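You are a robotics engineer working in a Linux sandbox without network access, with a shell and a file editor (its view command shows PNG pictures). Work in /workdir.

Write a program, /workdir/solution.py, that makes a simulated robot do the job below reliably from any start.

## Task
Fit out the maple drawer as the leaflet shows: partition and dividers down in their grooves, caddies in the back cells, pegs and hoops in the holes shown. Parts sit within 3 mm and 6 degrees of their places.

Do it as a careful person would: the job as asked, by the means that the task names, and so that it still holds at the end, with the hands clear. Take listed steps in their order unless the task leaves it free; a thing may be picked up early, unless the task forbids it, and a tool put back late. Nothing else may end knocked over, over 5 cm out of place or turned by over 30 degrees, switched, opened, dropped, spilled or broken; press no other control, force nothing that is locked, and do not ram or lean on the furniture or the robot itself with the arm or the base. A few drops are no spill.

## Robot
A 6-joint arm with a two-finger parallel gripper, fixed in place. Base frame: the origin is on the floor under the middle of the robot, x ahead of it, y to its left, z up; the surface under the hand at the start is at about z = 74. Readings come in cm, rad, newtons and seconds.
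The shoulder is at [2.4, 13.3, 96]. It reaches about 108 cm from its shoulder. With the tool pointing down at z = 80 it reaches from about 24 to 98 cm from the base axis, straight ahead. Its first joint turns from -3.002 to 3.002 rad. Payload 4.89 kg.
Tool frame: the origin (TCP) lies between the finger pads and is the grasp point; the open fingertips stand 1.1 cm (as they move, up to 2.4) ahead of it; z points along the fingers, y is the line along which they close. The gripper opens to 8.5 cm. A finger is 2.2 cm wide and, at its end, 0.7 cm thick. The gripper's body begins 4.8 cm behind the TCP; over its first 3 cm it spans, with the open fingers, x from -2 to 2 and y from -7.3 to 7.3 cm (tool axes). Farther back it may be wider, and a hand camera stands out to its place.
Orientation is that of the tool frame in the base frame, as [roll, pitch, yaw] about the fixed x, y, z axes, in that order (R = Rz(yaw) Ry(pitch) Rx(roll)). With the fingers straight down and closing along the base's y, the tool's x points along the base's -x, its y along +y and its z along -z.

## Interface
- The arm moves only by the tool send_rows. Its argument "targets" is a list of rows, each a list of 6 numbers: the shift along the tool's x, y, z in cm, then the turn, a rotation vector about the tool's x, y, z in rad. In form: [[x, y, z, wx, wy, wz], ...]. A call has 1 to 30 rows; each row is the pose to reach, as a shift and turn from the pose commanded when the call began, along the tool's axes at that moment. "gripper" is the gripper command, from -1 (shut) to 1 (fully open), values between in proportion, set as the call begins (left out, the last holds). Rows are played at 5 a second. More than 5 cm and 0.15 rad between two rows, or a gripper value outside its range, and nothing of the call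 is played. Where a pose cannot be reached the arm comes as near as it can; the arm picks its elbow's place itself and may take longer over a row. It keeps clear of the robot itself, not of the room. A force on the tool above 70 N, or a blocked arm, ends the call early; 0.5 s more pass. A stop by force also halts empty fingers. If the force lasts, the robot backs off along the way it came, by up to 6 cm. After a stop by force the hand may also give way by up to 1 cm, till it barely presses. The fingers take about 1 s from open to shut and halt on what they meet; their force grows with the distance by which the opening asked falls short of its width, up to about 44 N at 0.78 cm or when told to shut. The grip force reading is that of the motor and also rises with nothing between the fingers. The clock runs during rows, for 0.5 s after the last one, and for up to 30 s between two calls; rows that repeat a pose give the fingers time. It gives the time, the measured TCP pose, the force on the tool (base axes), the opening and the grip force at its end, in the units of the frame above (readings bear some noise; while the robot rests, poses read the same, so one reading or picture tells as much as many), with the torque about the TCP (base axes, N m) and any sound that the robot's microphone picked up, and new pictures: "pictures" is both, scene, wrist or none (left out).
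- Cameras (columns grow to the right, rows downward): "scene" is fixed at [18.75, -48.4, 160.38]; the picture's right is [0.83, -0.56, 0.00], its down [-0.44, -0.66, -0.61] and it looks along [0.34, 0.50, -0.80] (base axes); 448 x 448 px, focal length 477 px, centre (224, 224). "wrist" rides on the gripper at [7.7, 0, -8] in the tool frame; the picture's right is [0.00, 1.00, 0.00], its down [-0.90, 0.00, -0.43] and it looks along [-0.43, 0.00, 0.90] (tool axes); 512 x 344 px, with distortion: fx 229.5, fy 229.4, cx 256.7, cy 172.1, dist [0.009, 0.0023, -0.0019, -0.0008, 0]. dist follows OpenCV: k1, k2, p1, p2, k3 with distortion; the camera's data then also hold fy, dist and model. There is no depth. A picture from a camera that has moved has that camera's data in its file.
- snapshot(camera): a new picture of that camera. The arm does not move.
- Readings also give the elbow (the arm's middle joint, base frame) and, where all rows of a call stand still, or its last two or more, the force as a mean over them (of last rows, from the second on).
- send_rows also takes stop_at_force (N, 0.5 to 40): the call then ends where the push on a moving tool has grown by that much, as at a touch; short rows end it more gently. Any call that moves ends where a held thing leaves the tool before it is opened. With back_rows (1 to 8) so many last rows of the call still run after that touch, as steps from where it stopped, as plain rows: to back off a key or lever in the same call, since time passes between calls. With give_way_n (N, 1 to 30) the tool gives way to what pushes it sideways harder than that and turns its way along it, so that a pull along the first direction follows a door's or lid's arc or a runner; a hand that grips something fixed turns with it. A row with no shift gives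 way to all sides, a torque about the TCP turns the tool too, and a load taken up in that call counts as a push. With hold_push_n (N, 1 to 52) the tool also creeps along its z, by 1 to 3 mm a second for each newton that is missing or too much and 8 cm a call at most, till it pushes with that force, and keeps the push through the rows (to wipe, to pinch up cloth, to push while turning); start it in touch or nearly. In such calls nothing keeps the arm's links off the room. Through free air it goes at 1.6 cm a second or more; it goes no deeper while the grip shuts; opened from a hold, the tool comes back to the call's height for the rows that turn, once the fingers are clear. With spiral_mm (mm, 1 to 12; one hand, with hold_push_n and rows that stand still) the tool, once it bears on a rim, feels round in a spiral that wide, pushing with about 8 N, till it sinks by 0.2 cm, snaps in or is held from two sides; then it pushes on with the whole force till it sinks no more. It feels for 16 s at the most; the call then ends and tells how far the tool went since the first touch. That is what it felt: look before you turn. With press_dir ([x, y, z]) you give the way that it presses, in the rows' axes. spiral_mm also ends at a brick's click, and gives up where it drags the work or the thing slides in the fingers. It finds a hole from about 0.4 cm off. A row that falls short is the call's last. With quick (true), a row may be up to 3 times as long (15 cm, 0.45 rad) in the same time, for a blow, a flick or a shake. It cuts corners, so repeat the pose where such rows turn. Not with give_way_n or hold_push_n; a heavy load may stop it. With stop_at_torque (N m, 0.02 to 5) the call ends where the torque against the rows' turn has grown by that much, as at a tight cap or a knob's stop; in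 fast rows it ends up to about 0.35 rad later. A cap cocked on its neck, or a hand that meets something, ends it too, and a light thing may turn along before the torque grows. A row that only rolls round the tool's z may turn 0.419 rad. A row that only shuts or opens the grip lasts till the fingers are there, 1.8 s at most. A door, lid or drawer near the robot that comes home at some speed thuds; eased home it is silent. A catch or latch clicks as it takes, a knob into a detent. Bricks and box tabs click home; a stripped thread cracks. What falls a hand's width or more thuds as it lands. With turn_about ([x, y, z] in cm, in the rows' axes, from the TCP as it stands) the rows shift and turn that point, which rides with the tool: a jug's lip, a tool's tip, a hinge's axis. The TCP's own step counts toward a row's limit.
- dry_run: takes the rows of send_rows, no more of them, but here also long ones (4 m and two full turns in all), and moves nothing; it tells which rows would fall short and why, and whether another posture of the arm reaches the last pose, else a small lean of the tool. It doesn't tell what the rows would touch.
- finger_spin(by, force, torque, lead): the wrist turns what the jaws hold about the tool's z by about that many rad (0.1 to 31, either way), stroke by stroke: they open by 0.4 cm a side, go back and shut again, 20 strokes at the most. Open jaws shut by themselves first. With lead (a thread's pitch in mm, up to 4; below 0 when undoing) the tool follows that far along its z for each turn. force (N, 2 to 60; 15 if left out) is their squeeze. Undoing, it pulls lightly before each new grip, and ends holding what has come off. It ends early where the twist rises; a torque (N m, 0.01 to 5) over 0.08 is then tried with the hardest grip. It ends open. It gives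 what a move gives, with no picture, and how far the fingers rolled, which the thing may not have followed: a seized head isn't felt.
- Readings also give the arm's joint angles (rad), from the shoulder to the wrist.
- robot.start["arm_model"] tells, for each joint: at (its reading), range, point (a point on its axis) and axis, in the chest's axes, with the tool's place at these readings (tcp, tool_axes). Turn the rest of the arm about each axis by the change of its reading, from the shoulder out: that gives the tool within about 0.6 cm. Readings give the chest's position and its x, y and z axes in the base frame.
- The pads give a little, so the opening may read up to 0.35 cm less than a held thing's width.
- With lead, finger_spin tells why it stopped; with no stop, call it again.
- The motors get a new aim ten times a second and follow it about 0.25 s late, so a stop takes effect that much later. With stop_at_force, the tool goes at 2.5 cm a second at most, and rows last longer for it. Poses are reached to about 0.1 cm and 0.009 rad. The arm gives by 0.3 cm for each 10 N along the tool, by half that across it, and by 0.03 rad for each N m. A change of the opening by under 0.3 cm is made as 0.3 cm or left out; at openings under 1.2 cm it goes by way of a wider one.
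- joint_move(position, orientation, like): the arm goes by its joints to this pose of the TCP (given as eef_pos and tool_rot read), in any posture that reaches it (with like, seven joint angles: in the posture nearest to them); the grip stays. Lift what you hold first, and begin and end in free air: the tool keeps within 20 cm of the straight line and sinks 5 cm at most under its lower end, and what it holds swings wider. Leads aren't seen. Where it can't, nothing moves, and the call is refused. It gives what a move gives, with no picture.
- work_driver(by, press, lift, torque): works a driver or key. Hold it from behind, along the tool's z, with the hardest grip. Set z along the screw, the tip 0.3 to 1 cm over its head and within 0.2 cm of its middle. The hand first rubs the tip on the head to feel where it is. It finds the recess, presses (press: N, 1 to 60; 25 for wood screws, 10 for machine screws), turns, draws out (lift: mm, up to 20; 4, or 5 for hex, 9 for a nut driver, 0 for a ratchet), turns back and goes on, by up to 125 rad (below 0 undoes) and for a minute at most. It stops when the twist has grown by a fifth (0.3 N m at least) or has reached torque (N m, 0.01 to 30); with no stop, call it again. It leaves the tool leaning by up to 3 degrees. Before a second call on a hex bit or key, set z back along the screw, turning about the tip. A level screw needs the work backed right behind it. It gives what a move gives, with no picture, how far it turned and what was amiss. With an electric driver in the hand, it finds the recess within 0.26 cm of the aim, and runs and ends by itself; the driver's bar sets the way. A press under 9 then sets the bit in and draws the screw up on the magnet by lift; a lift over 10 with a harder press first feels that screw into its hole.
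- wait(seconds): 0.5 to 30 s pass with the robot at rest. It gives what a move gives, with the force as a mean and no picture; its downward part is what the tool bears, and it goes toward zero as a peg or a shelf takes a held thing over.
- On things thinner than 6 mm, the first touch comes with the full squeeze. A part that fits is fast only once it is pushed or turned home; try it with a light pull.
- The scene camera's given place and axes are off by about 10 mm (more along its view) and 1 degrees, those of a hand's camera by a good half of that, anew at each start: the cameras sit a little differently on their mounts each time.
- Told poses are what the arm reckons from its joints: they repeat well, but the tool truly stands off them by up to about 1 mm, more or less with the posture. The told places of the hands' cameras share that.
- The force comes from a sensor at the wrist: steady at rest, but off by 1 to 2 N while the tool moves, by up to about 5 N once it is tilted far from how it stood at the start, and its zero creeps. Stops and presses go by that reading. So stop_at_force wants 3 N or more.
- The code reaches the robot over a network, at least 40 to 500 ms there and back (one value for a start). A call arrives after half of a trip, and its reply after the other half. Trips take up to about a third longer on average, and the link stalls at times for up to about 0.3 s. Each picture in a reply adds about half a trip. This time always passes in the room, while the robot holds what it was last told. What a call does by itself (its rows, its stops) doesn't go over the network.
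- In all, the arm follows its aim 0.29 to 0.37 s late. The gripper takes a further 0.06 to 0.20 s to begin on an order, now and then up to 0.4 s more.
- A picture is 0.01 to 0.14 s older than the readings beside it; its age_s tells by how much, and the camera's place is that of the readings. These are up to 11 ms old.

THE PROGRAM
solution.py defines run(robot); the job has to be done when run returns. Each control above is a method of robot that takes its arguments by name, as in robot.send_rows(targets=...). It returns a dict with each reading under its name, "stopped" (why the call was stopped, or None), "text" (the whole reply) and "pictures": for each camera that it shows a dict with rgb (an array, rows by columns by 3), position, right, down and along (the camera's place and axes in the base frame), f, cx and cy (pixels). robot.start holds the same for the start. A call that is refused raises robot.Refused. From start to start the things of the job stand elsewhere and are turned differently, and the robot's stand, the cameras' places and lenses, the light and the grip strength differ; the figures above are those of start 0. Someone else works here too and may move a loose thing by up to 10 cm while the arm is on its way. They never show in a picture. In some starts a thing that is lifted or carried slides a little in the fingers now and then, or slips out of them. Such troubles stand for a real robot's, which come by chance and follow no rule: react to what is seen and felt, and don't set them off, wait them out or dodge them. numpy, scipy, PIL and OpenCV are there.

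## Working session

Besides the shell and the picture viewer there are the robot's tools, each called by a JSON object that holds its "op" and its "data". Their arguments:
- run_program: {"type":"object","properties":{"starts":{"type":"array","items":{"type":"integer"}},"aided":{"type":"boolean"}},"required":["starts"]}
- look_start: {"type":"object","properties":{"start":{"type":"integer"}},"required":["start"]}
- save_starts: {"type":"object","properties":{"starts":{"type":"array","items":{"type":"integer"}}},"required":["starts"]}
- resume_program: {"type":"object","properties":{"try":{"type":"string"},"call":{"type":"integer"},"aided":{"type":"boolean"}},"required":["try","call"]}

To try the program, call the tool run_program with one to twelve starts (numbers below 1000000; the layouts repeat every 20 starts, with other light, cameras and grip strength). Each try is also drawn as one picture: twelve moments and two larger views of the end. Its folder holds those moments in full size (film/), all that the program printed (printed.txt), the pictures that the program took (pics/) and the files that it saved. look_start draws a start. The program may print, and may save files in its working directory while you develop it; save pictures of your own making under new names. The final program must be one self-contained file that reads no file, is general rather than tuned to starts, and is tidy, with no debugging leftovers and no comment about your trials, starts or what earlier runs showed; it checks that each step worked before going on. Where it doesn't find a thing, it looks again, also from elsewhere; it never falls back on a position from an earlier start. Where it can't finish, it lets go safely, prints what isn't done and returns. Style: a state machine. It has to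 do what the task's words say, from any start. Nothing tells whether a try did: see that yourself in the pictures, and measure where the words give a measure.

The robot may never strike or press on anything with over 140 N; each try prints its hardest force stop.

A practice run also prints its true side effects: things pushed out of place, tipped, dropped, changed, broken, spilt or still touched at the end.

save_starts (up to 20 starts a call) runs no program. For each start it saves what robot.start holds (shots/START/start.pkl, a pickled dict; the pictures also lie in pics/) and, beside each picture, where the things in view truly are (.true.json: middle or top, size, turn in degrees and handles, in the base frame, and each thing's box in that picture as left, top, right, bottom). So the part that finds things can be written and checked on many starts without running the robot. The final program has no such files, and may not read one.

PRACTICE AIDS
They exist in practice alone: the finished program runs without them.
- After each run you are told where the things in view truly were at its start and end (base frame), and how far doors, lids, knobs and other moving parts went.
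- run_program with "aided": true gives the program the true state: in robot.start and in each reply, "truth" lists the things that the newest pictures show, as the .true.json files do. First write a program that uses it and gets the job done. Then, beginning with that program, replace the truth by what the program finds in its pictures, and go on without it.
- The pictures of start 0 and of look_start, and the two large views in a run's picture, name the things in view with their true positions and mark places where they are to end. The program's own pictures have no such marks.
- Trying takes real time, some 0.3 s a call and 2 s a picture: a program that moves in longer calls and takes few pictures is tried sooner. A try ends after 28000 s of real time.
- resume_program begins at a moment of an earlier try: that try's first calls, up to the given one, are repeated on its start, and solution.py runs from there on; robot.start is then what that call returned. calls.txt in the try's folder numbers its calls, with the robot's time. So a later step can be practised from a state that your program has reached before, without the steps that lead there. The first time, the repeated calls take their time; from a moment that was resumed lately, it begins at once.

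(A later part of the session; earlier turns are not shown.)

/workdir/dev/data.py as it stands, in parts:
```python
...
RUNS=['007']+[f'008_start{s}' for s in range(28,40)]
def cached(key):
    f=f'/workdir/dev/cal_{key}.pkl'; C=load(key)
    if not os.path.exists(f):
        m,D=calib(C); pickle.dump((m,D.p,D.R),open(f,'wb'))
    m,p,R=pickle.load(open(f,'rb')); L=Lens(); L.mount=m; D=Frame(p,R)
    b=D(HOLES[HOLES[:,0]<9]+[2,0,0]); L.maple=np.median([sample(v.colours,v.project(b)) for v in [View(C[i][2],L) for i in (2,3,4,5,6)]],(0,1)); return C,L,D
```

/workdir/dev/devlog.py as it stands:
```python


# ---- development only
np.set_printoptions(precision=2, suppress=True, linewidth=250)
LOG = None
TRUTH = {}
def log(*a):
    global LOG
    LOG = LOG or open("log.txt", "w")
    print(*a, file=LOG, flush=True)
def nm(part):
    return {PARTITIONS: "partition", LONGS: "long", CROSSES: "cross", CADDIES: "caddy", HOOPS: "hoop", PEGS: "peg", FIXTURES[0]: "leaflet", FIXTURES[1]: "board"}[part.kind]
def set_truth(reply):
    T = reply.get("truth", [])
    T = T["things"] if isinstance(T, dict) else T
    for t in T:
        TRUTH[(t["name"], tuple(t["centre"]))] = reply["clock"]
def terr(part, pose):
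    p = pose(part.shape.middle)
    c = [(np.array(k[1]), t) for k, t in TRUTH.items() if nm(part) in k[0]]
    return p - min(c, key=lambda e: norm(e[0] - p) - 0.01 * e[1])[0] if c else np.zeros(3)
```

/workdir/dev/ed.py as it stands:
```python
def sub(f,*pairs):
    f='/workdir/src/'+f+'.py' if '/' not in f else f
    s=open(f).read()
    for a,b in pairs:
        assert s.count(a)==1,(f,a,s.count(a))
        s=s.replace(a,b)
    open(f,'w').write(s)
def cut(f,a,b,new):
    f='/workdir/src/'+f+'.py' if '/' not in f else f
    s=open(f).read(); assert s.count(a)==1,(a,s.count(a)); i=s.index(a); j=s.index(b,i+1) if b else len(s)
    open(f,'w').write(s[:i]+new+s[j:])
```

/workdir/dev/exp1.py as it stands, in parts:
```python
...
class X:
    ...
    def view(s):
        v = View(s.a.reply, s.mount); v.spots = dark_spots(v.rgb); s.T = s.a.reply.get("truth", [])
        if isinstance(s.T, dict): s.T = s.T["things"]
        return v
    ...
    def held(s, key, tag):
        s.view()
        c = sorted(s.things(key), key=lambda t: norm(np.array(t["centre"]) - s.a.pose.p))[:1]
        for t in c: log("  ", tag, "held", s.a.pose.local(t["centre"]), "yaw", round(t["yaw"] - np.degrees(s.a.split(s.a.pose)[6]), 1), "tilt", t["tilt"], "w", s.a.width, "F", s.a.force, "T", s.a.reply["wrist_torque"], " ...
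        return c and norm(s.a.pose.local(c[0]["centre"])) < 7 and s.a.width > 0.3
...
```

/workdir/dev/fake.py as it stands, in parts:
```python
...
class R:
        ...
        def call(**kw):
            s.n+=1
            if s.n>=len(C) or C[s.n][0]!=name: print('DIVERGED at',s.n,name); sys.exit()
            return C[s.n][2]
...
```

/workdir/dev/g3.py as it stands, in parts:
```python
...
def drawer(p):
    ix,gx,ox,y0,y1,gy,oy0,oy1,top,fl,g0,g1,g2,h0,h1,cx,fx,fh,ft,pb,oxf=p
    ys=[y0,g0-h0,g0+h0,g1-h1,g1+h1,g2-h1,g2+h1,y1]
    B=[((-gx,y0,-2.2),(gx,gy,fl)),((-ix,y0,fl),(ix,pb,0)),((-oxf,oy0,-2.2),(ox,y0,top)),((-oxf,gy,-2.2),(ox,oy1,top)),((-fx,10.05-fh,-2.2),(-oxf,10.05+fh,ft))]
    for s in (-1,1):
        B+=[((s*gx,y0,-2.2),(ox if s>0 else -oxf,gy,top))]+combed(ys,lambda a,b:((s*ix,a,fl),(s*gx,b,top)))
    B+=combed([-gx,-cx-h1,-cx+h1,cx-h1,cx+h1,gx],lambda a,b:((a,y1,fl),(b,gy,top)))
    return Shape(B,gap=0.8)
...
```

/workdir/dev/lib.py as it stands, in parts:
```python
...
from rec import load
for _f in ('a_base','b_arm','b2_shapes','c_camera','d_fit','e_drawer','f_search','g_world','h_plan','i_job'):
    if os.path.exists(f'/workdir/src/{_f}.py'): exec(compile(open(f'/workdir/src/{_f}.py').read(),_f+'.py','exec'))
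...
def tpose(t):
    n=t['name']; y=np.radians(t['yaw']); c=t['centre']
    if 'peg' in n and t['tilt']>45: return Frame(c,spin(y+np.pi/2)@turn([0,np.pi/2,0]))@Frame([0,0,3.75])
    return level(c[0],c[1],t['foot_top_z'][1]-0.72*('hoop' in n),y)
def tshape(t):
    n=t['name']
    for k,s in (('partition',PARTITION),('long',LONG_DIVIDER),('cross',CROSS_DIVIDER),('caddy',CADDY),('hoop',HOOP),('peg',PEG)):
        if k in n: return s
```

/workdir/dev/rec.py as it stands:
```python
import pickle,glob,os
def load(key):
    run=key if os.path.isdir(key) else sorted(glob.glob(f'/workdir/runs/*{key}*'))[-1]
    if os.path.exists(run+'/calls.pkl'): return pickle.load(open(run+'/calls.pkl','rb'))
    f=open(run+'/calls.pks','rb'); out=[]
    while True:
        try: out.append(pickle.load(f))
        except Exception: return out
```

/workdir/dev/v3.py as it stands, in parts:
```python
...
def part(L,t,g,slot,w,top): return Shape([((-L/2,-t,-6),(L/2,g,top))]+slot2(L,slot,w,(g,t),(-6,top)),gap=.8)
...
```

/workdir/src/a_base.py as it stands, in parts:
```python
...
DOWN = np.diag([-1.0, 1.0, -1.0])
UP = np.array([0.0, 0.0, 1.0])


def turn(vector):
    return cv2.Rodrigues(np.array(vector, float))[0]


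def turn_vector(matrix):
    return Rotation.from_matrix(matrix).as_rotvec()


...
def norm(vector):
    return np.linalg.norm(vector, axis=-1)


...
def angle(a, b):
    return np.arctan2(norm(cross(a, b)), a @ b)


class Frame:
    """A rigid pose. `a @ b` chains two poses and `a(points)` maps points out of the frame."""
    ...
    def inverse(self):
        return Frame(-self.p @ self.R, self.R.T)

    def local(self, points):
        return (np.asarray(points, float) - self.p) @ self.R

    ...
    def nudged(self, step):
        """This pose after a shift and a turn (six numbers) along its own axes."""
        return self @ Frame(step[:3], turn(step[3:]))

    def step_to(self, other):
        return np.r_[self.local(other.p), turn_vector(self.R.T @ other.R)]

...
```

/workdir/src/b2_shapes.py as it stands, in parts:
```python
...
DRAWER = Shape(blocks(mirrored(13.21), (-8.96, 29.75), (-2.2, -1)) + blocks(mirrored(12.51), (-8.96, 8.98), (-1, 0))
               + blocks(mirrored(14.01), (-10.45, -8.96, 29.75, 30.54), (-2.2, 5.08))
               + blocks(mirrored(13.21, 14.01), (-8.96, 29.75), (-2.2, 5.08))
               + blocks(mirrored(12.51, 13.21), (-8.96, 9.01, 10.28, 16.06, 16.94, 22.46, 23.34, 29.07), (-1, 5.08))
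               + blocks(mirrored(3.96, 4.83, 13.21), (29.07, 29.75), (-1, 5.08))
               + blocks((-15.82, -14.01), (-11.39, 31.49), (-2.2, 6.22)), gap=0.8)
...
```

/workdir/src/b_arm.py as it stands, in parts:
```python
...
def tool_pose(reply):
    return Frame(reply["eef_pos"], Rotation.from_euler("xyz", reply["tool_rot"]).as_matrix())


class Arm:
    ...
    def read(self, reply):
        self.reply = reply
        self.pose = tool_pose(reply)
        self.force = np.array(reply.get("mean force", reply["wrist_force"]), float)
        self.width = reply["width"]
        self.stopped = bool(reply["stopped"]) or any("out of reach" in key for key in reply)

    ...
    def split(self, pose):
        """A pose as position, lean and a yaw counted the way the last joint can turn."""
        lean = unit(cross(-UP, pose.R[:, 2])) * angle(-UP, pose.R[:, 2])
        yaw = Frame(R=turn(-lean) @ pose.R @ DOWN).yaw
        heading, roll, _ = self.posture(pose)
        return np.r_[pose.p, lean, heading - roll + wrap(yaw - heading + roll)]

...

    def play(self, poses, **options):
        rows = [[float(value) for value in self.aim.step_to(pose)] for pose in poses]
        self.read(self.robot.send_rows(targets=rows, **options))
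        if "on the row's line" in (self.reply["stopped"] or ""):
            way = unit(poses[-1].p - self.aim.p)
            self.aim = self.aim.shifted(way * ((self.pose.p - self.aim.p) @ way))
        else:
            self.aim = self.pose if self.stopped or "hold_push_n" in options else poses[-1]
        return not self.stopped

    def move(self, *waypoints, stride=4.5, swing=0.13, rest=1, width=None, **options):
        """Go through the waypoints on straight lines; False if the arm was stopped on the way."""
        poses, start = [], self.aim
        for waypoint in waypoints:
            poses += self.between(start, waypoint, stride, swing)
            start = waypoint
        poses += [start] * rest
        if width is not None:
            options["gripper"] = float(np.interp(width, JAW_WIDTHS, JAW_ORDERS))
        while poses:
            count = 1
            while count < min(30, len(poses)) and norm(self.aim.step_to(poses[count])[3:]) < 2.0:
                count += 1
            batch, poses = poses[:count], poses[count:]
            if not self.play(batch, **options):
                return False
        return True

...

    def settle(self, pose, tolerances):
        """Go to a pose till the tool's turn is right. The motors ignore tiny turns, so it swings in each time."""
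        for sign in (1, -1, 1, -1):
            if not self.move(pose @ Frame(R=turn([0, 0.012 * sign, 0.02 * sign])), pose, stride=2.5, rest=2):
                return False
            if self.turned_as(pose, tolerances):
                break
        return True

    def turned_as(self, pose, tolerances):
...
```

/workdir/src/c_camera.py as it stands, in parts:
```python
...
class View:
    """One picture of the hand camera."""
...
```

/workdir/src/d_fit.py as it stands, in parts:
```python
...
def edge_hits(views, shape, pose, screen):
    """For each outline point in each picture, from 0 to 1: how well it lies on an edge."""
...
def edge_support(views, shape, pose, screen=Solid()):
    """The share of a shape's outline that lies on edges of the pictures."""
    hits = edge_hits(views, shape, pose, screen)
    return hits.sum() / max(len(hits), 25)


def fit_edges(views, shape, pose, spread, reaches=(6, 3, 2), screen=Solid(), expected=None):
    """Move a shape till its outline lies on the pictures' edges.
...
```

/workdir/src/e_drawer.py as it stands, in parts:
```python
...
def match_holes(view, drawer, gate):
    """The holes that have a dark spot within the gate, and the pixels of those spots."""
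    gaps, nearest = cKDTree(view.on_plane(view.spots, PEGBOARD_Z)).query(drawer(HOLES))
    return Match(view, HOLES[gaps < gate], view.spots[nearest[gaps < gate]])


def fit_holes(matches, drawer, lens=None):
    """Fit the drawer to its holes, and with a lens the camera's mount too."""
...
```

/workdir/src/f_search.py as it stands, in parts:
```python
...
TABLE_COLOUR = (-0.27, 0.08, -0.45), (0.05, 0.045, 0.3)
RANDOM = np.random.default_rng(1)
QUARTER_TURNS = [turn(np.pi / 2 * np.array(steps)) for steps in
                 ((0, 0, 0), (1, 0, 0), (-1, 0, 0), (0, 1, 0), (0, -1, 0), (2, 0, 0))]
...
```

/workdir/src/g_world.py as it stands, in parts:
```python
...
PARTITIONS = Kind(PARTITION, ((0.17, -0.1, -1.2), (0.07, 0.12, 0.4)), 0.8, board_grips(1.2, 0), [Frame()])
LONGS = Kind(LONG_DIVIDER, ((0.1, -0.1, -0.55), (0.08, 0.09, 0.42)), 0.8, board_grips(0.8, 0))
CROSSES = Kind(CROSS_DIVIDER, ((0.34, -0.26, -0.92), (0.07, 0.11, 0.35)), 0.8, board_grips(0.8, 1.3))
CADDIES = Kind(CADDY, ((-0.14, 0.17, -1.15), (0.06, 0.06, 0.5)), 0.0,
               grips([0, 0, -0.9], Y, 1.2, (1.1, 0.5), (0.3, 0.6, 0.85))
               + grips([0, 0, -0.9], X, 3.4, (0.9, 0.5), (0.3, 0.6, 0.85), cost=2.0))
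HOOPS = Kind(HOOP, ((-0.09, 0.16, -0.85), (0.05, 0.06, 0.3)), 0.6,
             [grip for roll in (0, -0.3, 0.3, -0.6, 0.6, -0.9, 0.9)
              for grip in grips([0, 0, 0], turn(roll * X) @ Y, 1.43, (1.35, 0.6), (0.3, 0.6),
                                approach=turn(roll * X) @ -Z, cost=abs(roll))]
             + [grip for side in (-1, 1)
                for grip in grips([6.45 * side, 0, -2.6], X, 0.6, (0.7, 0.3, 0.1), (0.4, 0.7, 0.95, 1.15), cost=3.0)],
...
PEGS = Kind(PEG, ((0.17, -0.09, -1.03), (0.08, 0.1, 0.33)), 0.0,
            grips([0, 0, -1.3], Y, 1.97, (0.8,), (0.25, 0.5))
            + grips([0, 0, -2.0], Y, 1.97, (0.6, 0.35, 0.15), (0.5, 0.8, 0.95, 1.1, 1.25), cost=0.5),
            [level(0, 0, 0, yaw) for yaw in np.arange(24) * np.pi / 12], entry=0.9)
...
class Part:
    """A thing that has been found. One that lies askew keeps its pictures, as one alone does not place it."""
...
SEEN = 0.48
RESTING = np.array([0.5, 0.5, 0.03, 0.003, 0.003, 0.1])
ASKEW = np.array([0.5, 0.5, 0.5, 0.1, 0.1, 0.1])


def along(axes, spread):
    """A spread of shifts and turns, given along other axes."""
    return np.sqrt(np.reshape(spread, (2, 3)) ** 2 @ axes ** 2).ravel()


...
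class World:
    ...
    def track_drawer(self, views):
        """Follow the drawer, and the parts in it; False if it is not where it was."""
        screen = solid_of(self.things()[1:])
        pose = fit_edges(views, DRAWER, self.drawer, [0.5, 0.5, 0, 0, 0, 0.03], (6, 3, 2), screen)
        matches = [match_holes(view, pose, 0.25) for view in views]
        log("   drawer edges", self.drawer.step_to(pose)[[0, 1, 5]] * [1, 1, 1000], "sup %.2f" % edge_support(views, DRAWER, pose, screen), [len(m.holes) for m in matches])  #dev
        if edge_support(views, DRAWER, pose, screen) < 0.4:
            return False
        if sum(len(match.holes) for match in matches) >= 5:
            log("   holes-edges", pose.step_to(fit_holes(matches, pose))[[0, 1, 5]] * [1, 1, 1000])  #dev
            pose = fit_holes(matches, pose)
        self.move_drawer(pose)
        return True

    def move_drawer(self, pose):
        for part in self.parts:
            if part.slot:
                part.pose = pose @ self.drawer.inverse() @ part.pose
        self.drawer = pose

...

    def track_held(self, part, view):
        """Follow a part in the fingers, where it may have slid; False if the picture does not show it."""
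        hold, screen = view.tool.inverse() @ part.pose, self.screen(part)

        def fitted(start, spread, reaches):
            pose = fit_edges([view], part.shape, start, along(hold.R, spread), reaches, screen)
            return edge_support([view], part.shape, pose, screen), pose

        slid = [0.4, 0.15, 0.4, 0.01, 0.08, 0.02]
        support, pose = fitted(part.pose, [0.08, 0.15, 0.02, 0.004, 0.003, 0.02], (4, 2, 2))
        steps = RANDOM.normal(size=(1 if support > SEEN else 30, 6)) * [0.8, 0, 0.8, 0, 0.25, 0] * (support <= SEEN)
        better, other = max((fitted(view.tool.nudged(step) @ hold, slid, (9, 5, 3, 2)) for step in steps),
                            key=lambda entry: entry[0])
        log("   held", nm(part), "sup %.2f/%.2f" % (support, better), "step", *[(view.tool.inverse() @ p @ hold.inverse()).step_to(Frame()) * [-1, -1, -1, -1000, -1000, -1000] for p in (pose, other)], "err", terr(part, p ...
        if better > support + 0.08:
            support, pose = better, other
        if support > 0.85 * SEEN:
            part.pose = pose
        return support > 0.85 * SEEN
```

View /workdir/dev/t.png

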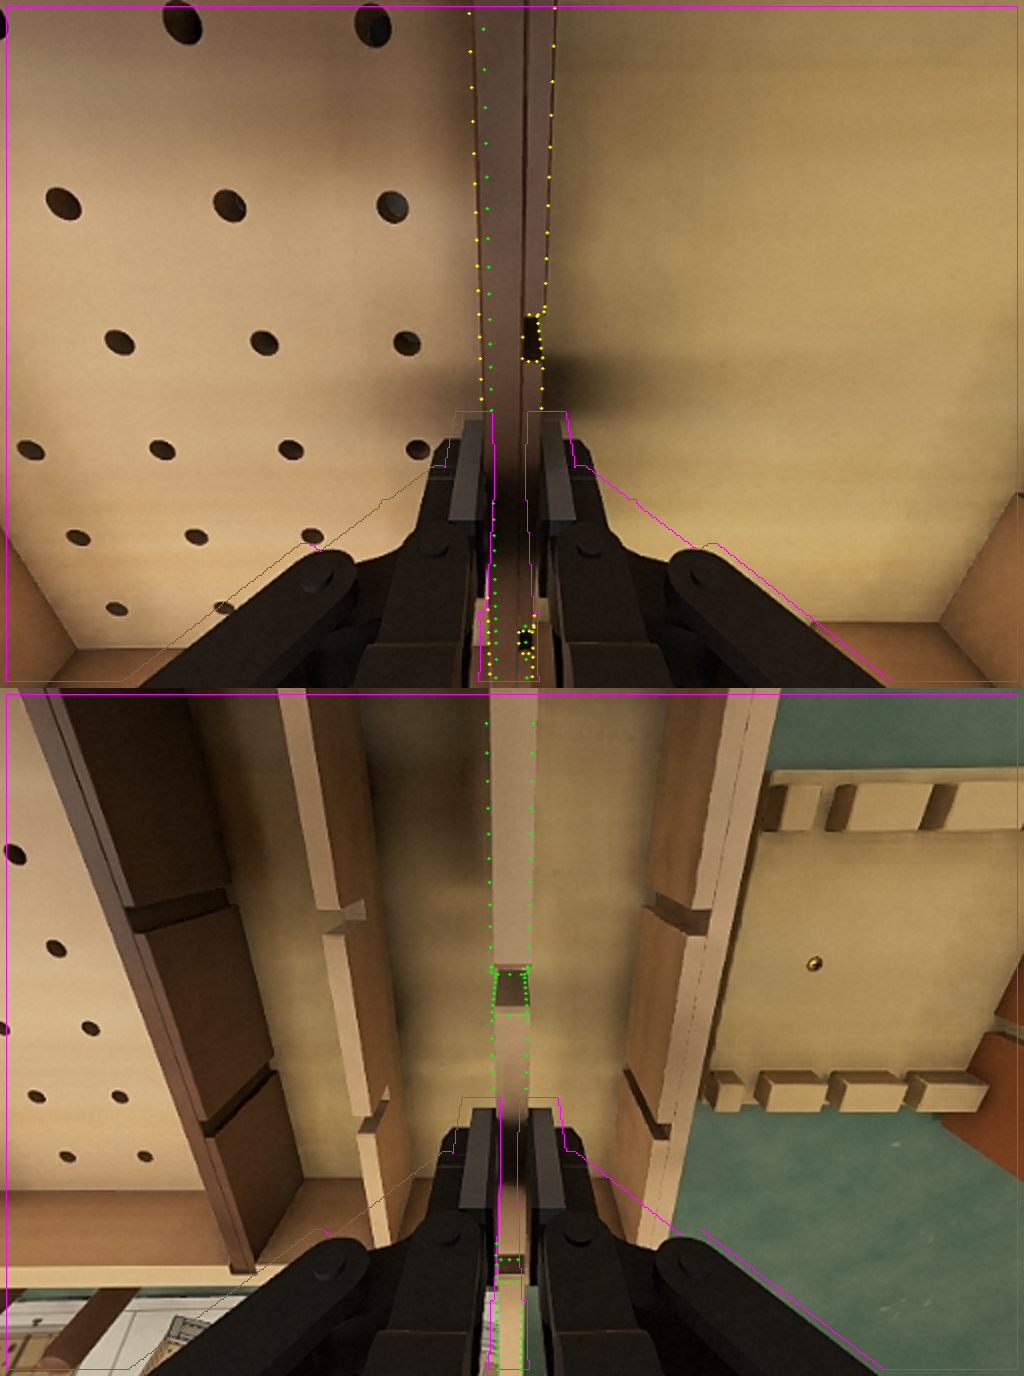

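```bash
cd /workdir; cat > /tmp/e1.py <<'EOF'
import sys; sys.path[:0]=['/workdir/dev']
from ed import *
cut('b_arm','''    def play(self, poses, **options):''','''    def move(self''','''    def play(self, poses, **options):
        """Send one call. Rows count from the robot's own aim, which is followed by where the tool comes to rest."""
        rows = [[float(value) for value in self.aim.step_to(pose)] for pose in poses]
        self.read(self.robot.send_rows(targets=rows, **options))
        self.aim = self.pose if self.stopped or "hold_push_n" in options else poses[-1]
        if rows[-2:-1] == rows[-1:]:
            self.aim = self.aim.nudged(0.3 * self.aim.step_to(self.pose))
        return not self.stopped

''')
cut('b_arm','''    def settle(self''',None,'''    def settle(self, pose, tolerances):
        """Go to a pose till the tool's turn is right. The motors ignore tiny turns, so it swings in anew each time."""
        self.move(pose, stride=2.5, rest=2)
        for _ in range(3):
            if self.stopped or (np.abs(turn_vector(pose.R @ self.pose.R.T)) < tolerances).all():
                break
            self.move(pose @ Frame(R=turn(RANDOM.normal(size=3) * 0.012)), pose, rest=2)
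        return not self.stopped
''')
sub('f_search',('RANDOM = np.random.default_rng(1)\n',''))
sub('a_base',('UP = np.array([0.0, 0.0, 1.0])\n','UP = np.array([0.0, 0.0, 1.0])\nRANDOM = np.random.default_rng(1)\n'))
cut('g_world','''        matches = [match_holes(view, pose, 0.25) for view in views]''','''    def move_drawer''','''        matches = [match_holes(view, pose, 0.25) for view in views]
        hits, by_holes = edge_hits(views, DRAWER, pose, screen), sum(len(match.holes) for match in matches) >= 8
        log("   drawer edges", self.drawer.step_to(pose)[[0, 1, 5]] * [1, 1, 1000], "sup %.2f n %d" % (edge_support(views, DRAWER, pose, screen), len(hits)), [len(m.holes) for m in matches], pose.step_to(fit_holes(matches, pose))[[0, 1, 5]] * [1, 1, 1000] if by_holes else "")  #dev
        seen = hits.mean() > 0.4 if len(hits) > 25 else by_holes
        if seen:
            self.move_drawer(fit_holes(matches, pose) if by_holes else pose)
        return seen

''')
cut('g_world','''    def track_held(self''',None,'''    def track_held(self, part, view):
        """Follow a part in the fingers, where it may have slid or swung; False if the picture does not show it."""
        hold, screen = view.tool.inverse() @ part.pose, self.screen(part)

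        def fitted(step, spread, reaches):
            pose = fit_edges([view], part.shape, view.tool.nudged(step) @ hold, along(hold.R, spread), reaches, screen)
            return edge_support([view], part.shape, pose, screen), pose

        support, pose = fitted(np.zeros(6), FIRM, (4, 2, 2))
        notes = [(support, pose)]  #dev
        for spread, margin in ((SLID, 0.04), (SWUNG, 0.08)):
            scatter = 3 * spread * [1, 0, 1, 0, 1, 0] * (0.25 if support > 1.4 * SEEN else 1)
            steps = RANDOM.normal(size=(4 if support > 1.4 * SEEN else 24, 6)) * scatter
            start = (view.tool.inverse() @ pose @ hold.inverse())
            better, other = max((fitted(Frame().step_to(start) + step, spread, (7, 4, 2, 2)) for step in steps),
                                key=lambda entry: entry[0])
            notes.append((better, other))  #dev
            if better > support + margin:
                support, pose = better, other
        log("   held", nm(part), *["%.2f %s" % (s, (view.tool.inverse() @ p @ hold.inverse()).step_to(Frame()) * [-1, -1, -1, -1000, -1000, -1000]) for s, p in notes], "err", terr(part, pose))  #dev
        if support > 0.85 * SEEN:
            part.pose = pose
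        return support > 0.85 * SEEN
''')
sub('g_world',('ASKEW = np.array([0.5, 0.5, 0.5, 0.1, 0.1, 0.1])\n','''ASKEW = np.array([0.5, 0.5, 0.5, 0.1, 0.1, 0.1])
FIRM = np.array([0.08, 0.15, 0.02, 0.004, 0.003, 0.02])
SLID = np.array([0.15, 0.15, 0.4, 0.004, 0.003, 0.02])
SWUNG = np.array([0.3, 0.15, 0.3, 0.01, 0.08, 0.02])
'''))
EOF
python /tmp/e1.py; cat dev/data.py; grep -n "slid\|slip" runs/008_start*/printed.txt | head -20; python - <<'EOF'
import sys; sys.path[:0]=['/workdir/dev']
from rec import load
C=load('012_start61')
for n,k,r,t in C:
    if n=='snapshot' and t=='align': print(r['truth'][:2]); break
EOF
```

```text
from lib import *
import pickle
RUNS=['007']+[f'008_start{s}' for s in range(28,40)]
def cached(key):
    f=f'/workdir/dev/cal_{key}.pkl'; C=load(key)
    if not os.path.exists(f):
        m,D=calib(C); pickle.dump((m,D.p,D.R),open(f,'wb'))
    m,p,R=pickle.load(open(f,'rb')); L=Lens(); L.mount=m; D=Frame(p,R)
    b=D(HOLES[HOLES[:,0]<9]+[2,0,0]); L.maple=np.median([sample(v.colours,v.project(b)) for v in [View(C[i][2],L) for i in (2,3,4,5,6)]],(0,1)); return C,L,D
[{'name': 'maple drawer box', 'centre': [51.6, 15.0, 78.3], 'size': [43.0, 31.8, 8.6], 'yaw': -90.0, 'tilt': 0, 'foot_top_z': [74.0, 82.6]}, {'name': 'grooved partition', 'centre': [53.5, 14.6, 87.0], 'size': [26.0, 1.2, 6.0], 'yaw': 0.0, 'tilt': 0, 'foot_top_z': [84.0, 90.0]}]
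```

```bash
cd /workdir; cat > dev/t6.py <<'EOF'
import sys; sys.path[:0]=['/workdir/dev']
from data import *
import lib, time
lib.LOG=open('/dev/null','w')
KIND={'partition':PARTITIONS,'long':LONGS,'cross':CROSSES,'caddy':CADDIES,'hoop':HOOPS,'peg':PEGS}
import pickle
f='/workdir/dev/held.pkl'
out=[]
for key in RUNS:
    C,L,D=cached(key)
    for i,(n,k,r,t) in enumerate(C):
        if not r.get('pictures') or 'wrist' not in r['pictures'] or 'width' not in r or not .5<r['width']<2.05 or 'truth' not in r: continue
        tool=tool_pose(r)
        T=[x for x in r['truth'] if tshape(x) and norm(np.array(x['centre'])-tool.p)<6.5 and x['foot_top_z'][0]>76.5]
        if not T or 'board' in T[0]['name']: continue
        x=min(T,key=lambda x:norm(np.array(x['centre'])-tool.p)); kind=[k for k in KIND if k in x['name']][0]
        print(key,i,t,kind,r['width'],tool.local(x['centre']),x['tilt'],'%.2f'%angle(tool.R[:,2],-UP))
EOF
python dev/t6.py > dev/o.txt; wc -l dev/o.txt; awk '{print $4}' dev/o.txt | sort | uniq -c; awk '{c=$1" "$4" "$(NF-2)" "$(NF-1); if(c!=p)print; p=c}' dev/o.txt | head -150
```

```text
454 dev/o.txt
    113 caddy
     72 cross
     77 hoop
     64 long
     28 partition
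    100 peg
007 18 partition:lift partition 1.2 [-0.04 -0.    2.98] 0 0.01
007 19 partition:carry partition 1.2 [-0.06  0.05  3.03] 0 0.02
007 36 long:lift long 0.79 [-0.05  0.06  2.79] 0 0.00
007 37 long:carry long 0.79 [-0.01  0.01  2.75] 0 0.01
007 51 long:lift long 0.79 [-0.09  0.01  2.82] 0 0.00
007 52 long:carry long 0.79 [-0.07  0.05  2.84] 0 0.00
007 65 cross:lift cross 0.79 [-1.27  0.03  2.85] 0 0.00
007 66 cross:carry cross 0.79 [-1.38  0.04  2.81] 0 0.00
007 83 cross:lift cross 0.79 [-1.29 -0.01  2.84] 1 0.00
007 84 cross:carry cross 0.79 [-1.34 -0.03  2.79] 0 0.01
007 105 caddy:lift caddy 1.2 [-0.04 -0.03  4.06] 0 0.00
007 122 caddy:lift caddy 1.2 [-0.   -0.01  4.14] 0 0.00
007 123 caddy:carry caddy 1.2 [ 0.12 -0.01  4.08] 0 0.01
007 139 caddy:lift caddy 1.2 [0.03 0.03 4.07] 0 0.00
007 140 caddy:carry caddy 1.2 [ 0.   -0.02  4.1 ] 0 0.00
007 160 hoop:lift hoop 1.4 [0.06 0.03 4.76] 1 0.01
007 162 hoop:carry hoop 1.4 [ 0.01 -0.04  4.78] 0 0.01
007 182 hoop:carry hoop 1.4 [ 0.01 -0.11  4.74] 1 0.01
007 195 hoop:lift hoop 1.4 [-0.04  0.02  4.72] 0 0.00
007 197 hoop:carry hoop 1.4 [ 0.01 -0.03  4.77] 0 0.00
007 217 peg:lift peg 1.96 [-0.06 -0.01  4.06] 0 0.00
007 218 peg:carry peg 1.96 [-0.06  0.04  4.05] 1 0.00
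007 233 peg:lift peg 1.99 [-0.03 -0.03  4.03] 1 0.00
007 247 peg:lift peg 1.99 [-0.01 -0.05  4.  ] 1 0.00
007 248 peg:carry peg 1.99 [ 0.01 -0.05  4.07] 1 0.00
007 265 peg:lift peg 1.99 [0.01 0.06 4.05] 1 0.01
007 266 peg:carry peg 1.99 [0.04 0.04 4.03] 1 0.01
008_start28 14 partition:lift partition 1.2 [0.   0.01 2.99] 0 0.00
008_start28 16 partition:carry partition 1.2 [ 0.01 -0.03  2.98] 0 0.00
008_start28 20 partition:insert partition 1.2 [ 0.02 -0.04  2.97] 0 0.01
008_start28 31 long:lift long 0.8 [-0.01  0.08  2.77] 0 0.00
008_start28 32 long:carry long 0.8 [0.01 0.05 2.75] 0 0.00
008_start28 36 long:insert long 0.8 [-0.02  0.03  2.8 ] 0 0.00
008_start28 46 long:lift long 0.8 [0.06 0.13 2.77] 0 0.00
008_start28 47 long:carry long 0.8 [-0.03  0.05  2.79] 0 0.00
008_start28 51 long:insert long 0.8 [-0.    0.02  2.76] 1 0.01
008_start28 62 cross:lift cross 0.8 [-1.22  0.09  2.8 ] 0 0.00
008_start28 63 cross:carry cross 0.8 [-1.22  0.03  2.77] 0 0.00
008_start28 67 cross:insert cross 0.8 [-1.31 -0.01  2.64] 4 0.01
008_start28 68 cross:insert cross 0.8 [-1.31  0.04  2.53] 9 0.07
008_start28 77 cross:lift cross 0.8 [-1.29  0.06  2.85] 0 0.00
008_start28 78 cross:carry cross 0.8 [-1.22  0.02  2.77] 3 0.01
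008_start28 82 cross:insert cross 0.8 [-1.22  0.    2.82] 1 0.01
008_start28 83 cross:insert cross 0.8 [-1.18  0.04  2.78] 3 0.02
008_start28 97 caddy:lift caddy 1.2 [ 0.03 -0.02  4.12] 0 0.00
008_start28 99 caddy:carry caddy 1.2 [-0.05 -0.01  4.11] 0 0.00
008_start28 113 caddy:lift caddy 1.2 [-0.    0.03  4.07] 0 0.00
008_start28 115 caddy:carry caddy 1.2 [-0.08  0.01  4.09] 0 0.00
008_start28 119 caddy:insert caddy 1.2 [-0.08 -0.08  4.1 ] 0 0.01
008_start28 120 caddy:insert caddy 1.2 [ 0.03 -0.01  4.05] 3 0.01
008_start28 131 caddy:lift caddy 1.2 [0.01 0.07 4.1 ] 0 0.00
008_start28 133 caddy:carry caddy 1.2 [-0.02 -0.03  4.09] 0 0.00
008_start28 137 caddy:insert caddy 1.2 [-0.08 -0.02  4.07] 1 0.01
008_start28 138 caddy:insert caddy 1.2 [-0.08 -0.03  4.11] 1 0.01
008_start28 152 hoop:lift hoop 1.41 [-0.03  0.02  4.7 ] 0 0.00
008_start28 153 hoop:carry hoop 1.41 [0.   0.01 4.77] 0 0.01
008_start28 165 hoop:lift hoop 1.41 [0.06 0.03 4.68] 0 0.01
008_start28 166 hoop:carry hoop 1.41 [0.06 0.08 4.7 ] 0 0.01
008_start28 179 hoop:lift hoop 1.41 [0.1  0.02 4.83] 0 0.01
008_start28 180 hoop:carry hoop 1.41 [0.06 0.03 4.78] 0 0.01
008_start28 197 peg:lift peg 1.95 [0.08 0.05 4.11] 0 0.00
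008_start28 198 peg:carry peg 1.95 [0.03 0.06 4.05] 0 0.01
008_start28 211 peg:lift peg 1.95 [0.04 0.02 4.14] 0 0.00
008_start28 212 peg:carry peg 1.95 [-0.08  0.01  4.07] 1 0.00
008_start29 14 partition:lift partition 1.2 [ 0.06 -0.01  3.  ] 0 0.00
008_start29 15 partition:carry partition 1.2 [0.   0.04 3.02] 0 0.00
008_start29 25 long:lift long 0.8 [ 0.05 -0.01  2.74] 0 0.00
008_start29 26 long:carry long 0.8 [0.04 0.01 2.76] 0 0.00
008_start29 38 long:lift long 0.8 [-0.05  0.01  2.72] 0 0.00
008_start29 39 long:carry long 0.8 [-0.05  0.06  2.68] 0 0.00
008_start29 51 cross:lift cross 0.8 [-1.37  0.    2.78] 0 0.00
008_start29 52 cross:carry cross 0.8 [-1.36  0.01  2.76] 0 0.01
008_start29 65 cross:lift cross 0.8 [-1.29  0.05  2.79] 0 0.00
008_start29 66 cross:carry cross 0.8 [-1.32 -0.01  2.73] 0 0.00
008_start29 83 caddy:lift caddy 1.2 [-0.06 -0.02  4.1 ] 0 0.00
008_start29 84 caddy:carry caddy 1.2 [ 0.   -0.    4.11] 0 0.01
008_start29 96 caddy:lift caddy 1.2 [-0.03 -0.04  4.25] 0 0.00
008_start29 97 caddy:carry caddy 1.2 [-0.03  0.03  4.26] 0 0.00
008_start29 109 caddy:lift caddy 1.2 [-0.06  0.06  4.  ] 0 0.00
008_start29 110 caddy:carry caddy 1.2 [-0.03  0.01  3.91] 0 0.00
008_start29 126 hoop:lift hoop 1.4 [ 0.02 -0.03  4.63] 1 0.00
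008_start29 128 hoop:carry hoop 1.4 [ 0.   -0.01  4.69] 1 0.00
008_start29 143 hoop:lift hoop 1.4 [ 0.06 -0.    4.7 ] 0 0.00
008_start29 145 hoop:carry hoop 1.4 [ 0.04 -0.03  4.75] 0 0.00
008_start29 158 hoop:lift hoop 1.45 [-0.03 -0.05  4.85] 0 0.00
008_start29 160 hoop:carry hoop 1.4 [-0.01 -0.03  4.87] 0 0.00
008_start29 175 peg:lift peg 2.0 [-0.13  0.03  4.27] 0 0.00
008_start29 176 peg:carry peg 2.0 [-0.14 -0.02  4.2 ] 0 0.01
008_start29 191 peg:lift peg 2.0 [0.01 0.01 4.07] 0 0.01
008_start29 192 peg:carry peg 2.0 [-0.03  0.04  4.13] 0 0.00
008_start29 205 peg:lift peg 2.0 [-0.02  0.05  4.1 ] 0 0.00
008_start29 206 peg:carry peg 2.0 [-0.09 -0.03  4.03] 0 0.00
008_start30 14 partition:lift partition 1.22 [-0.09 -0.01  2.99] 0 0.00
008_start30 15 partition:carry partition 1.22 [-0.06 -0.01  2.97] 0 0.00
008_start30 28 long:lift long 0.8 [ 0.09 -0.07  2.78] 0 0.00
008_start30 29 long:carry long 0.8 [ 0.03 -0.06  2.81] 0 0.00
008_start30 33 long:insert long 0.8 [ 0.07 -0.05  2.73] 1 0.00
008_start30 44 long:lift long 0.8 [-0.06 -0.07  2.81] 0 0.00
008_start30 45 long:carry long 0.8 [-0.03 -0.01  2.85] 0 0.00
008_start30 49 long:insert long 0.8 [0.01 0.01 2.77] 2 0.00
008_start30 61 cross:lift cross 0.8 [-1.36 -0.    2.8 ] 0 0.00
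008_start30 62 cross:carry cross 0.8 [-1.05  0.02  2.95] 15 0.01
008_start30 66 cross:insert cross 0.8 [-1.13  0.04  2.51] 5 0.01
008_start30 67 cross:insert cross 0.8 [-1.13  0.03  2.5 ] 6 0.02
008_start30 78 cross:lift cross 0.8 [-1.31 -0.    2.79] 0 0.00
008_start30 79 cross:carry cross 0.8 [-1.21 -0.    2.73] 0 0.01
008_start30 83 cross:insert cross 0.8 [-1.31  0.05  2.63] 3 0.01
008_start30 84 cross:insert cross 0.8 [-1.32 -0.    2.2 ] 12 0.01
008_start30 106 caddy:lift caddy 1.22 [-0.03 -0.04  4.06] 0 0.00
008_start30 107 caddy:carry caddy 1.22 [-0.05 -0.03  4.07] 0 0.00
008_start30 111 caddy:insert caddy 1.22 [-0.05  0.01  3.83] 1 0.00
008_start30 112 caddy:insert caddy 1.22 [-0.05 -0.    3.8 ] 1 0.01
008_start30 123 caddy:lift caddy 1.22 [0.13 0.01 4.06] 0 0.00
008_start30 124 caddy:carry caddy 1.22 [-1.    0.01  3.55] 27 0.01
008_start30 128 caddy:insert caddy 1.15 [-0.21 -0.03  2.11] 28 0.01
008_start30 129 caddy:insert caddy 1.15 [ 0.13 -0.03  2.04] 21 0.00
008_start30 143 hoop:lift hoop 1.44 [-0.03  0.01  4.69] 0 0.00
008_start30 145 hoop:carry hoop 1.41 [0.02 0.05 4.66] 0 0.00
008_start30 160 hoop:lift hoop 1.41 [-0.06  0.04  4.75] 0 0.00
008_start30 162 hoop:carry hoop 1.41 [0.04 0.02 4.78] 0 0.00
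008_start30 177 hoop:lift hoop 1.41 [ 0.06 -0.03  4.62] 0 0.00
008_start30 179 hoop:carry hoop 1.41 [-0.01  0.03  4.59] 0 0.01
008_start30 197 peg:lift peg 1.98 [-0.01 -0.07  4.02] 1 0.00
008_start30 198 peg:carry peg 1.98 [0.03 0.04 4.05] 1 0.01
008_start30 222 peg:lift peg 1.95 [-0.01  0.01  4.13] 0 0.00
008_start30 223 peg:carry peg 1.95 [-0.05  0.04  4.05] 0 0.00
008_start30 236 peg:lift peg 1.98 [ 0.03 -0.04  3.99] 1 0.00
008_start31 14 partition:lift partition 1.2 [ 0.07 -0.03  3.03] 0 0.00
008_start31 15 partition:carry partition 1.2 [0.08 0.02 2.96] 0 0.00
008_start31 29 long:lift long 0.81 [ 0.04 -0.05  2.86] 0 0.00
008_start31 43 long:lift long 0.81 [ 0.07 -0.02  2.76] 0 0.00
008_start31 44 long:carry long 0.81 [ 0.03 -0.03  2.81] 0 0.00
008_start31 56 cross:lift cross 0.81 [-1.29  0.05  2.77] 0 0.01
008_start31 57 cross:carry cross 0.81 [-1.15 -0.05  2.79] 0 0.01
008_start31 61 cross:insert cross 0.81 [-1.22 -0.06  2.74] 3 0.00
008_start31 70 cross:lift cross 0.81 [-1.29  0.02  2.8 ] 0 0.01
008_start31 71 cross:carry cross 0.81 [-1.22 -0.02  2.85] 0 0.00
008_start31 73 cross:insert cross 0.81 [-1.24 -0.08  2.76] 1 0.01
008_start31 86 caddy:lift caddy 1.2 [-0.09 -0.04  4.13] 0 0.00
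008_start31 87 caddy:carry caddy 1.2 [-0.05  0.05  4.16] 0 0.01
008_start31 100 caddy:lift caddy 1.2 [ 0.08 -0.    4.14] 0 0.00
008_start31 101 caddy:carry caddy 1.2 [0.06 0.02 4.12] 0 0.00
008_start31 115 caddy:carry caddy 1.2 [-0.03  0.02  4.15] 0 0.00
008_start31 133 hoop:lift hoop 1.4 [ 0.01 -0.08  4.75] 0 0.01
008_start31 135 hoop:carry hoop 1.4 [ 0.11 -0.12  4.73] 1 0.00
008_start31 150 hoop:lift hoop 1.4 [0.07 0.09 4.67] 0 0.01
008_start31 152 hoop:carry hoop 1.4 [0.16 0.04 4.63] 0 0.01
008_start31 167 hoop:lift hoop 1.4 [-0.05  0.01  4.71] 0 0.00
008_start31 169 hoop:carry hoop 1.4 [ 0.05 -0.11  4.74] 0 0.00
008_start31 186 peg:lift peg 1.96 [ 0.01 -0.08  4.16] 1 0.00
```

```bash
cd /workdir; cat > dev/t6.py <<'EOF'
import sys; sys.path[:0]=['/workdir/dev']
from data import *
import lib, time, collections
lib.LOG=open('/dev/null','w')
KIND={'partition':PARTITIONS,'long':LONGS,'cross':CROSSES,'caddy':CADDIES,'hoop':HOOPS,'peg':PEGS}
CASES={'none':[0,0,0,0,0,0],'z.5':[0,0,-.5,0,0,0],'z1.7':[0,0,-1.7,0,0,0],'x.6':[.6,0,0,0,0,0],'p.06':[0,0,0,0,.06,0],'p-.25':[0,0,0,0,-.25,0],'zp':[0,0,-.8,0,.15,0]}
res=collections.defaultdict(list); t0=time.time(); N=0
for key in RUNS[int(sys.argv[1]):int(sys.argv[2])]:
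    C,L,D=cached(key); done=collections.Counter()
    for i,(n,k,r,t) in enumerate(C):
        if not t.endswith('carry') or not r.get('pictures') or 'wrist' not in r['pictures'] or not .5<r['width']<2.05: continue
        tool=tool_pose(r)
        T=[x for x in r['truth'] if tshape(x) and norm(np.array(x['centre'])-tool.p)<6.5 and x['foot_top_z'][0]>76.5 and 'board' not in x['name']]
        if not T: continue
        x=min(T,key=lambda x:norm(np.array(x['centre'])-tool.p)); kind=[k for k in KIND if k in x['name']][0]
        if x['tilt']>0 or done[kind]: continue
        done[kind]+=1
        v=View(r,L); W=World(); W.lens=L; W.drawer=D; p=tpose(x)
        if kind=='peg': p=Frame(p.p,tool.R@DOWN)
        part=Part(KIND[kind],p); W.parts=[part]
        h=tool.inverse()@p; ref=fit_edges([v],part.shape,p,along(h.R,[.15,.15,.05,.003,.003,.02]),(4,2,2))
        h=tool.inverse()@ref
        for name,c in CASES.items():
            part.pose=tool.nudged(c)@h; ok=W.track_held(part,v); N+=1
            e=tool.R.T@(part.pose(2*part.shape.middle)-ref(2*part.shape.middle)); a=turn_vector(tool.R.T@part.pose.R@ref.R.T@tool.R)
            res[kind,name].append(np.r_[ok,e,a[1]*1e3])
print('%.2f s each'%((time.time()-t0)/N))
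for (kind,name),v in sorted(res.items()):
    v=np.array(v); print('%-10s%-6s'%(kind,name),len(v),'ok %.2f'%v[:,0].mean(),'med',np.median(np.abs(v[:,1:]),0),'max',np.abs(v[:,1:]).max(0))
EOF
python dev/t6.py 0 13
```

```text
0.23 s each
caddy     none   8 ok 1.00 med [0.01 0.   0.01 0.94] max [0.04 0.01 0.03 7.66]
caddy     p-.25  8 ok 1.00 med [ 0.05  0.04  0.05 11.67] max [  1.7    0.07   0.4  363.18]
caddy     p.06   8 ok 1.00 med [ 0.1   0.01  0.04 53.78] max [ 0.34  0.03  0.08 64.33]
caddy     x.6    8 ok 1.00 med [0.03 0.01 0.04 4.68] max [ 0.18  0.12  0.41 17.4 ]
caddy     z.5    8 ok 1.00 med [0.02 0.   0.02 6.68] max [ 0.07  0.06  0.31 13.11]
caddy     z1.7   8 ok 1.00 med [0.03 0.01 0.03 8.32] max [ 0.06  0.01  0.04 12.22]
caddy     zp     8 ok 1.00 med [0.04 0.02 0.02 7.06] max [  0.32   0.04   0.3  149.  ]
cross     none   13 ok 1.00 med [0.   0.   0.   0.17] max [ 0.17  0.17  0.3  16.1 ]
cross     p-.25  13 ok 1.00 med [  0.99   0.02   1.53 244.66] max [  1.42   0.22   2.52 256.82]
cross     p.06   13 ok 1.00 med [ 0.33  0.01  0.15 58.1 ] max [ 0.37  0.19  0.45 68.97]
cross     x.6    13 ok 1.00 med [0.56 0.01 0.07 2.35] max [ 0.8   0.17  0.3  45.26]
cross     z.5    13 ok 1.00 med [0.02 0.01 0.09 1.76] max [ 0.47  0.16  0.5  22.13]
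cross     z1.7   13 ok 1.00 med [0.04 0.01 0.21 2.04] max [ 0.23  0.17  0.4  51.39]
cross     zp     13 ok 1.00 med [ 0.39  0.01  0.33 26.37] max [  1.92   0.26   3.2  317.19]
hoop      none   11 ok 1.00 med [0.   0.01 0.   1.  ] max [ 0.43  0.02  0.41 29.9 ]
hoop      p-.25  11 ok 1.00 med [ 0.34  0.02  0.4  40.07] max [  3.09   0.14   1.15 259.79]
hoop      p.06   11 ok 1.00 med [ 0.02  0.01  0.32 38.58] max [ 0.55  0.03  0.79 60.01]
hoop      x.6    11 ok 1.00 med [0.02 0.01 0.2  6.08] max [ 0.05  0.02  0.34 26.13]
hoop      z.5    11 ok 1.00 med [ 0.02  0.01  0.18 13.89] max [ 0.05  0.02  0.3  23.71]
hoop      z1.7   11 ok 1.00 med [0.02 0.01 0.13 4.65] max [ 0.06  0.03  0.25 31.14]
hoop      zp     11 ok 1.00 med [ 0.13  0.01  0.31 34.19] max [  0.38   0.04   0.54 158.31]
long      none   13 ok 1.00 med [0.02 0.01 0.08 1.09] max [ 0.44  0.05  0.32 74.76]
long      p-.25  13 ok 1.00 med [  0.99   0.01   1.3  237.72] max [  1.86   0.09   2.12 255.8 ]
long      p.06   13 ok 1.00 med [ 0.21  0.02  0.45 55.57] max [ 0.7   0.17  0.74 73.04]
long      x.6    13 ok 1.00 med [0.11 0.01 0.18 7.87] max [ 0.24  0.16  0.42 15.91]
long      z.5    13 ok 1.00 med [0.12 0.01 0.12 8.43] max [ 0.34  0.04  0.38 26.42]
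long      z1.7   13 ok 1.00 med [0.12 0.01 0.11 7.16] max [ 0.39  0.08  0.36 55.77]
long      zp     13 ok 1.00 med [ 0.33  0.01  0.48 59.46] max [  2.59   0.1    3.95 276.87]
partition none   12 ok 1.00 med [0.01 0.   0.   0.56] max [0.03 0.04 0.05 4.37]
partition p-.25  12 ok 1.00 med [  1.23   0.04   1.23 234.65] max [  2.31   0.13   2.22 256.34]
partition p.06   12 ok 1.00 med [ 0.37  0.01  0.2  59.14] max [ 0.57  0.04  0.33 62.63]
partition x.6    12 ok 1.00 med [0.12 0.01 0.04 9.48] max [ 0.89  0.04  0.16 21.01]
partition z.5    12 ok 1.00 med [0.05 0.01 0.05 2.89] max [ 0.13  0.03  0.16 12.91]
partition z1.7   12 ok 1.00 med [0.04 0.01 0.07 4.67] max [ 0.19  0.04  0.18 16.74]
partition zp     12 ok 1.00 med [ 0.14  0.01  0.06 21.06] max [  2.14   0.1    3.35 796.33]
peg       none   12 ok 1.00 med [0.01 0.   0.   0.28] max [ 0.38  0.12  0.83 54.15]
peg       p-.25  12 ok 1.00 med [  0.63   0.02   0.85 144.77] max [  1.13   0.04   1.7  241.36]
peg       p.06   12 ok 1.00 med [ 0.07  0.01  0.4  62.17] max [ 0.34  0.08  0.72 88.66]
peg       x.6    12 ok 1.00 med [0.06 0.01 0.08 4.29] max [ 0.21  0.03  0.37 81.87]
peg       z.5    12 ok 1.00 med [0.1  0.01 0.09 6.37] max [ 0.32  0.07  0.38 22.41]
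peg       z1.7   12 ok 1.00 med [0.12 0.01 0.1  5.42] max [ 0.21  0.05  0.35 21.69]
peg       zp     12 ok 1.00 med [ 0.09  0.02  0.33 67.85] max [  0.68   0.04   0.97 163.66]
```

```bash
cd /workdir; python - <<'EOF'
import re
nom={'partition':3.0,'long':2.8,'cross':2.8,'caddy':4.1,'hoop':4.73,'peg':4.06}
for l in open('dev/o.txt'):
    m=re.match(r'(\S+) (\d+) (\S+) (\S+) (\S+) \[(.*)\] (\d+) (\S+)',l)
    p=[float(x) for x in m[6].split()]
    if ('lift' in m[3] or 'carry' in m[3]) and (abs(p[2]-nom[m[4]])>.3 or int(m[7])>2): print(l.strip())
EOF
python - <<'EOF'
import sys; sys.path[:0]=['/workdir/dev']
from lib import *
import pickle
for s in range(40,60):
    C=load(f'start{s}'); d=C[0][2]['pictures']['scene']; print(s,np.array(d['position']),np.array(d['along']),d['f'],d['rgb'].shape, [k for k in d if k not in('rgb','position','right','down','along','f','cx','cy')])
EOF
```

```text
008_start28 78 cross:carry cross 0.8 [-1.22  0.02  2.77] 3 0.01
008_start30 62 cross:carry cross 0.8 [-1.05  0.02  2.95] 15 0.01
008_start30 124 caddy:carry caddy 1.22 [-1.    0.01  3.55] 27 0.01
008_start32 74 cross:carry cross 0.8 [-4.92 -0.04 -3.32] 53 0.01
008_start32 93 caddy:carry caddy 1.66 [ 0.09 -1.    3.46] 22 0.01
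008_start32 109 caddy:carry caddy 1.15 [-0.05  0.03  3.01] 1 0.02
008_start32 128 caddy:carry caddy 1.22 [0.28 0.   3.95] 6 0.01
008_start32 185 hoop:carry hoop 1.41 [-0.09 -0.03  4.81] 3 0.00
008_start32 204 peg:carry peg 1.95 [ 0.05 -0.07  2.44] 3 0.01
008_start32 234 peg:carry peg 1.95 [ 0.02 -0.06  2.36] 2 0.01
008_start33 61 cross:carry cross 0.8 [-1.4   0.02  2.38] 0 0.00
008_start33 77 cross:carry cross 0.8 [-1.14 -0.06  3.43] 3 0.01
008_start33 97 caddy:carry caddy 1.25 [-0.59  0.01  3.89] 14 0.02
008_start33 113 caddy:carry caddy 1.22 [-1.24  0.05  0.99] 83 0.01
008_start34 106 caddy:carry caddy 1.2 [-0.95 -0.04  3.76] 17 0.02
008_start34 124 caddy:carry caddy 1.2 [-0.45 -0.01  4.04] 8 0.02
008_start36 108 caddy:carry caddy 1.18 [-0.03  0.01  4.44] 0 0.01
008_start36 160 hoop:carry hoop 1.44 [-0.01 -0.07  5.36] 0 0.00
008_start37 59 cross:carry cross 0.81 [-1.16  0.02  2.72] 12 0.02
008_start37 93 caddy:carry caddy 1.21 [-1.44  0.02  2.34] 56 0.00
008_start37 106 caddy:carry caddy 1.21 [-1.39 -0.04  2.25] 60 0.01
008_start37 122 caddy:carry caddy 1.21 [-1.47 -0.03  2.05] 62 0.01
008_start38 27 long:lift long 0.81 [-0.03  0.07  3.11] 0 0.00
008_start38 72 cross:carry cross 0.81 [-5.1  -0.03 -3.08] 56 0.03
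008_start38 91 caddy:carry caddy 1.63 [ 0.05 -0.88  3.73] 18 0.01
008_start38 108 caddy:carry caddy 1.59 [-0.53 -0.85  3.31] 19 0.01
008_start38 124 caddy:carry caddy 1.59 [-0.04 -0.86  3.24] 18 0.01
008_start39 81 cross:carry cross 0.81 [-5.74 -0.03  0.04] 19 0.01
008_start39 100 caddy:carry caddy 1.49 [-0.15 -0.61  3.38] 13 0.01
008_start39 117 caddy:carry caddy 1.65 [-1.04 -0.41  2.2 ] 18 0.02
008_start39 133 caddy:carry caddy 1.19 [-1.95  0.01  0.75] 67 0.01
008_start39 155 hoop:carry hoop 1.4 [-0.03 -0.04  4.64] 3 0.01
008_start39 191 hoop:carry hoop 1.4 [-0.14 -0.08  4.72] 3 0.00
008_start39 212 peg:carry peg 1.97 [-0.02  0.03  2.45] 1 0.01
008_start39 244 peg:carry peg 1.97 [ 0.05 -0.05  2.49] 1 0.00
40 [ 18.8  -40.86 166.35] [ 0.34  0.43 -0.84] 483.0 (448, 448, 3) ['age_s']
41 [  0.54 109.67 160.82] [ 0.4  -0.7  -0.59] 615.4 (448, 448, 3) ['age_s']
42 [ 24.11  53.12 167.73] [ 0.39 -0.42 -0.82] 427.1 (448, 448, 3) ['age_s']
43 [ 24.17 -50.96 168.23] [ 0.33  0.45 -0.83] 469.5 (448, 448, 3) ['age_s']
44 [ 40.23  59.81 163.99] [ 0.28 -0.53 -0.8 ] 406.0 (448, 448, 3) ['age_s']
45 [ 34.63  68.24 170.59] [ 0.29 -0.47 -0.83] 371.6 (448, 448, 3) ['age_s']
46 [ 14.98  66.41 153.22] [ 0.43 -0.55 -0.71] 435.0 (448, 448, 3) ['age_s']
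47 [-14.93  86.81 159.66] [ 0.58 -0.57 -0.59] 578.2 (448, 448, 3) ['age_s']
48 [ 55.46  94.74 185.79] [ 0.14 -0.65 -0.75] 531.0 (448, 448, 3) ['age_s']
49 [  2.8  102.05 158.15] [ 0.46 -0.69 -0.56] 615.4 (448, 448, 3) ['age_s']
50 [ 13.88  61.57 158.32] [ 0.46 -0.49 -0.74] 448.6 (448, 448, 3) ['age_s']
51 [ 32.39  79.72 146.45] [ 0.33 -0.69 -0.64] 430.2 (448, 448, 3) ['age_s']
52 [ 16.22 -45.76 159.86] [ 0.42  0.5  -0.76] 494.8 (448, 448, 3) ['age_s']
53 [ 16.65  73.92 149.03] [ 0.44 -0.64 -0.63] 401.1 (448, 448, 3) ['age_s']
54 [ 27.93  58.6  172.55] [ 0.31 -0.45 -0.84] 421.1 (448, 448, 3) ['age_s']
55 [ -0.06  80.63 186.6 ] [ 0.45 -0.47 -0.76] 550.9 (448, 448, 3) ['age_s']
56 [  6.38 -52.58 152.08] [ 0.45  0.51 -0.73] 405.6 (448, 448, 3) ['age_s']
57 [  3.94 -55.01 157.66] [ 0.43  0.52 -0.74] 386.9 (448, 448, 3) ['age_s']
58 [ 54.34  58.94 171.52] [ 0.19 -0.49 -0.85] 400.0 (448, 448, 3) ['age_s']
59 [ -0.67  65.68 156.21] [ 0.43 -0.57 -0.7 ] 371.9 (448, 448, 3) ['age_s']
```

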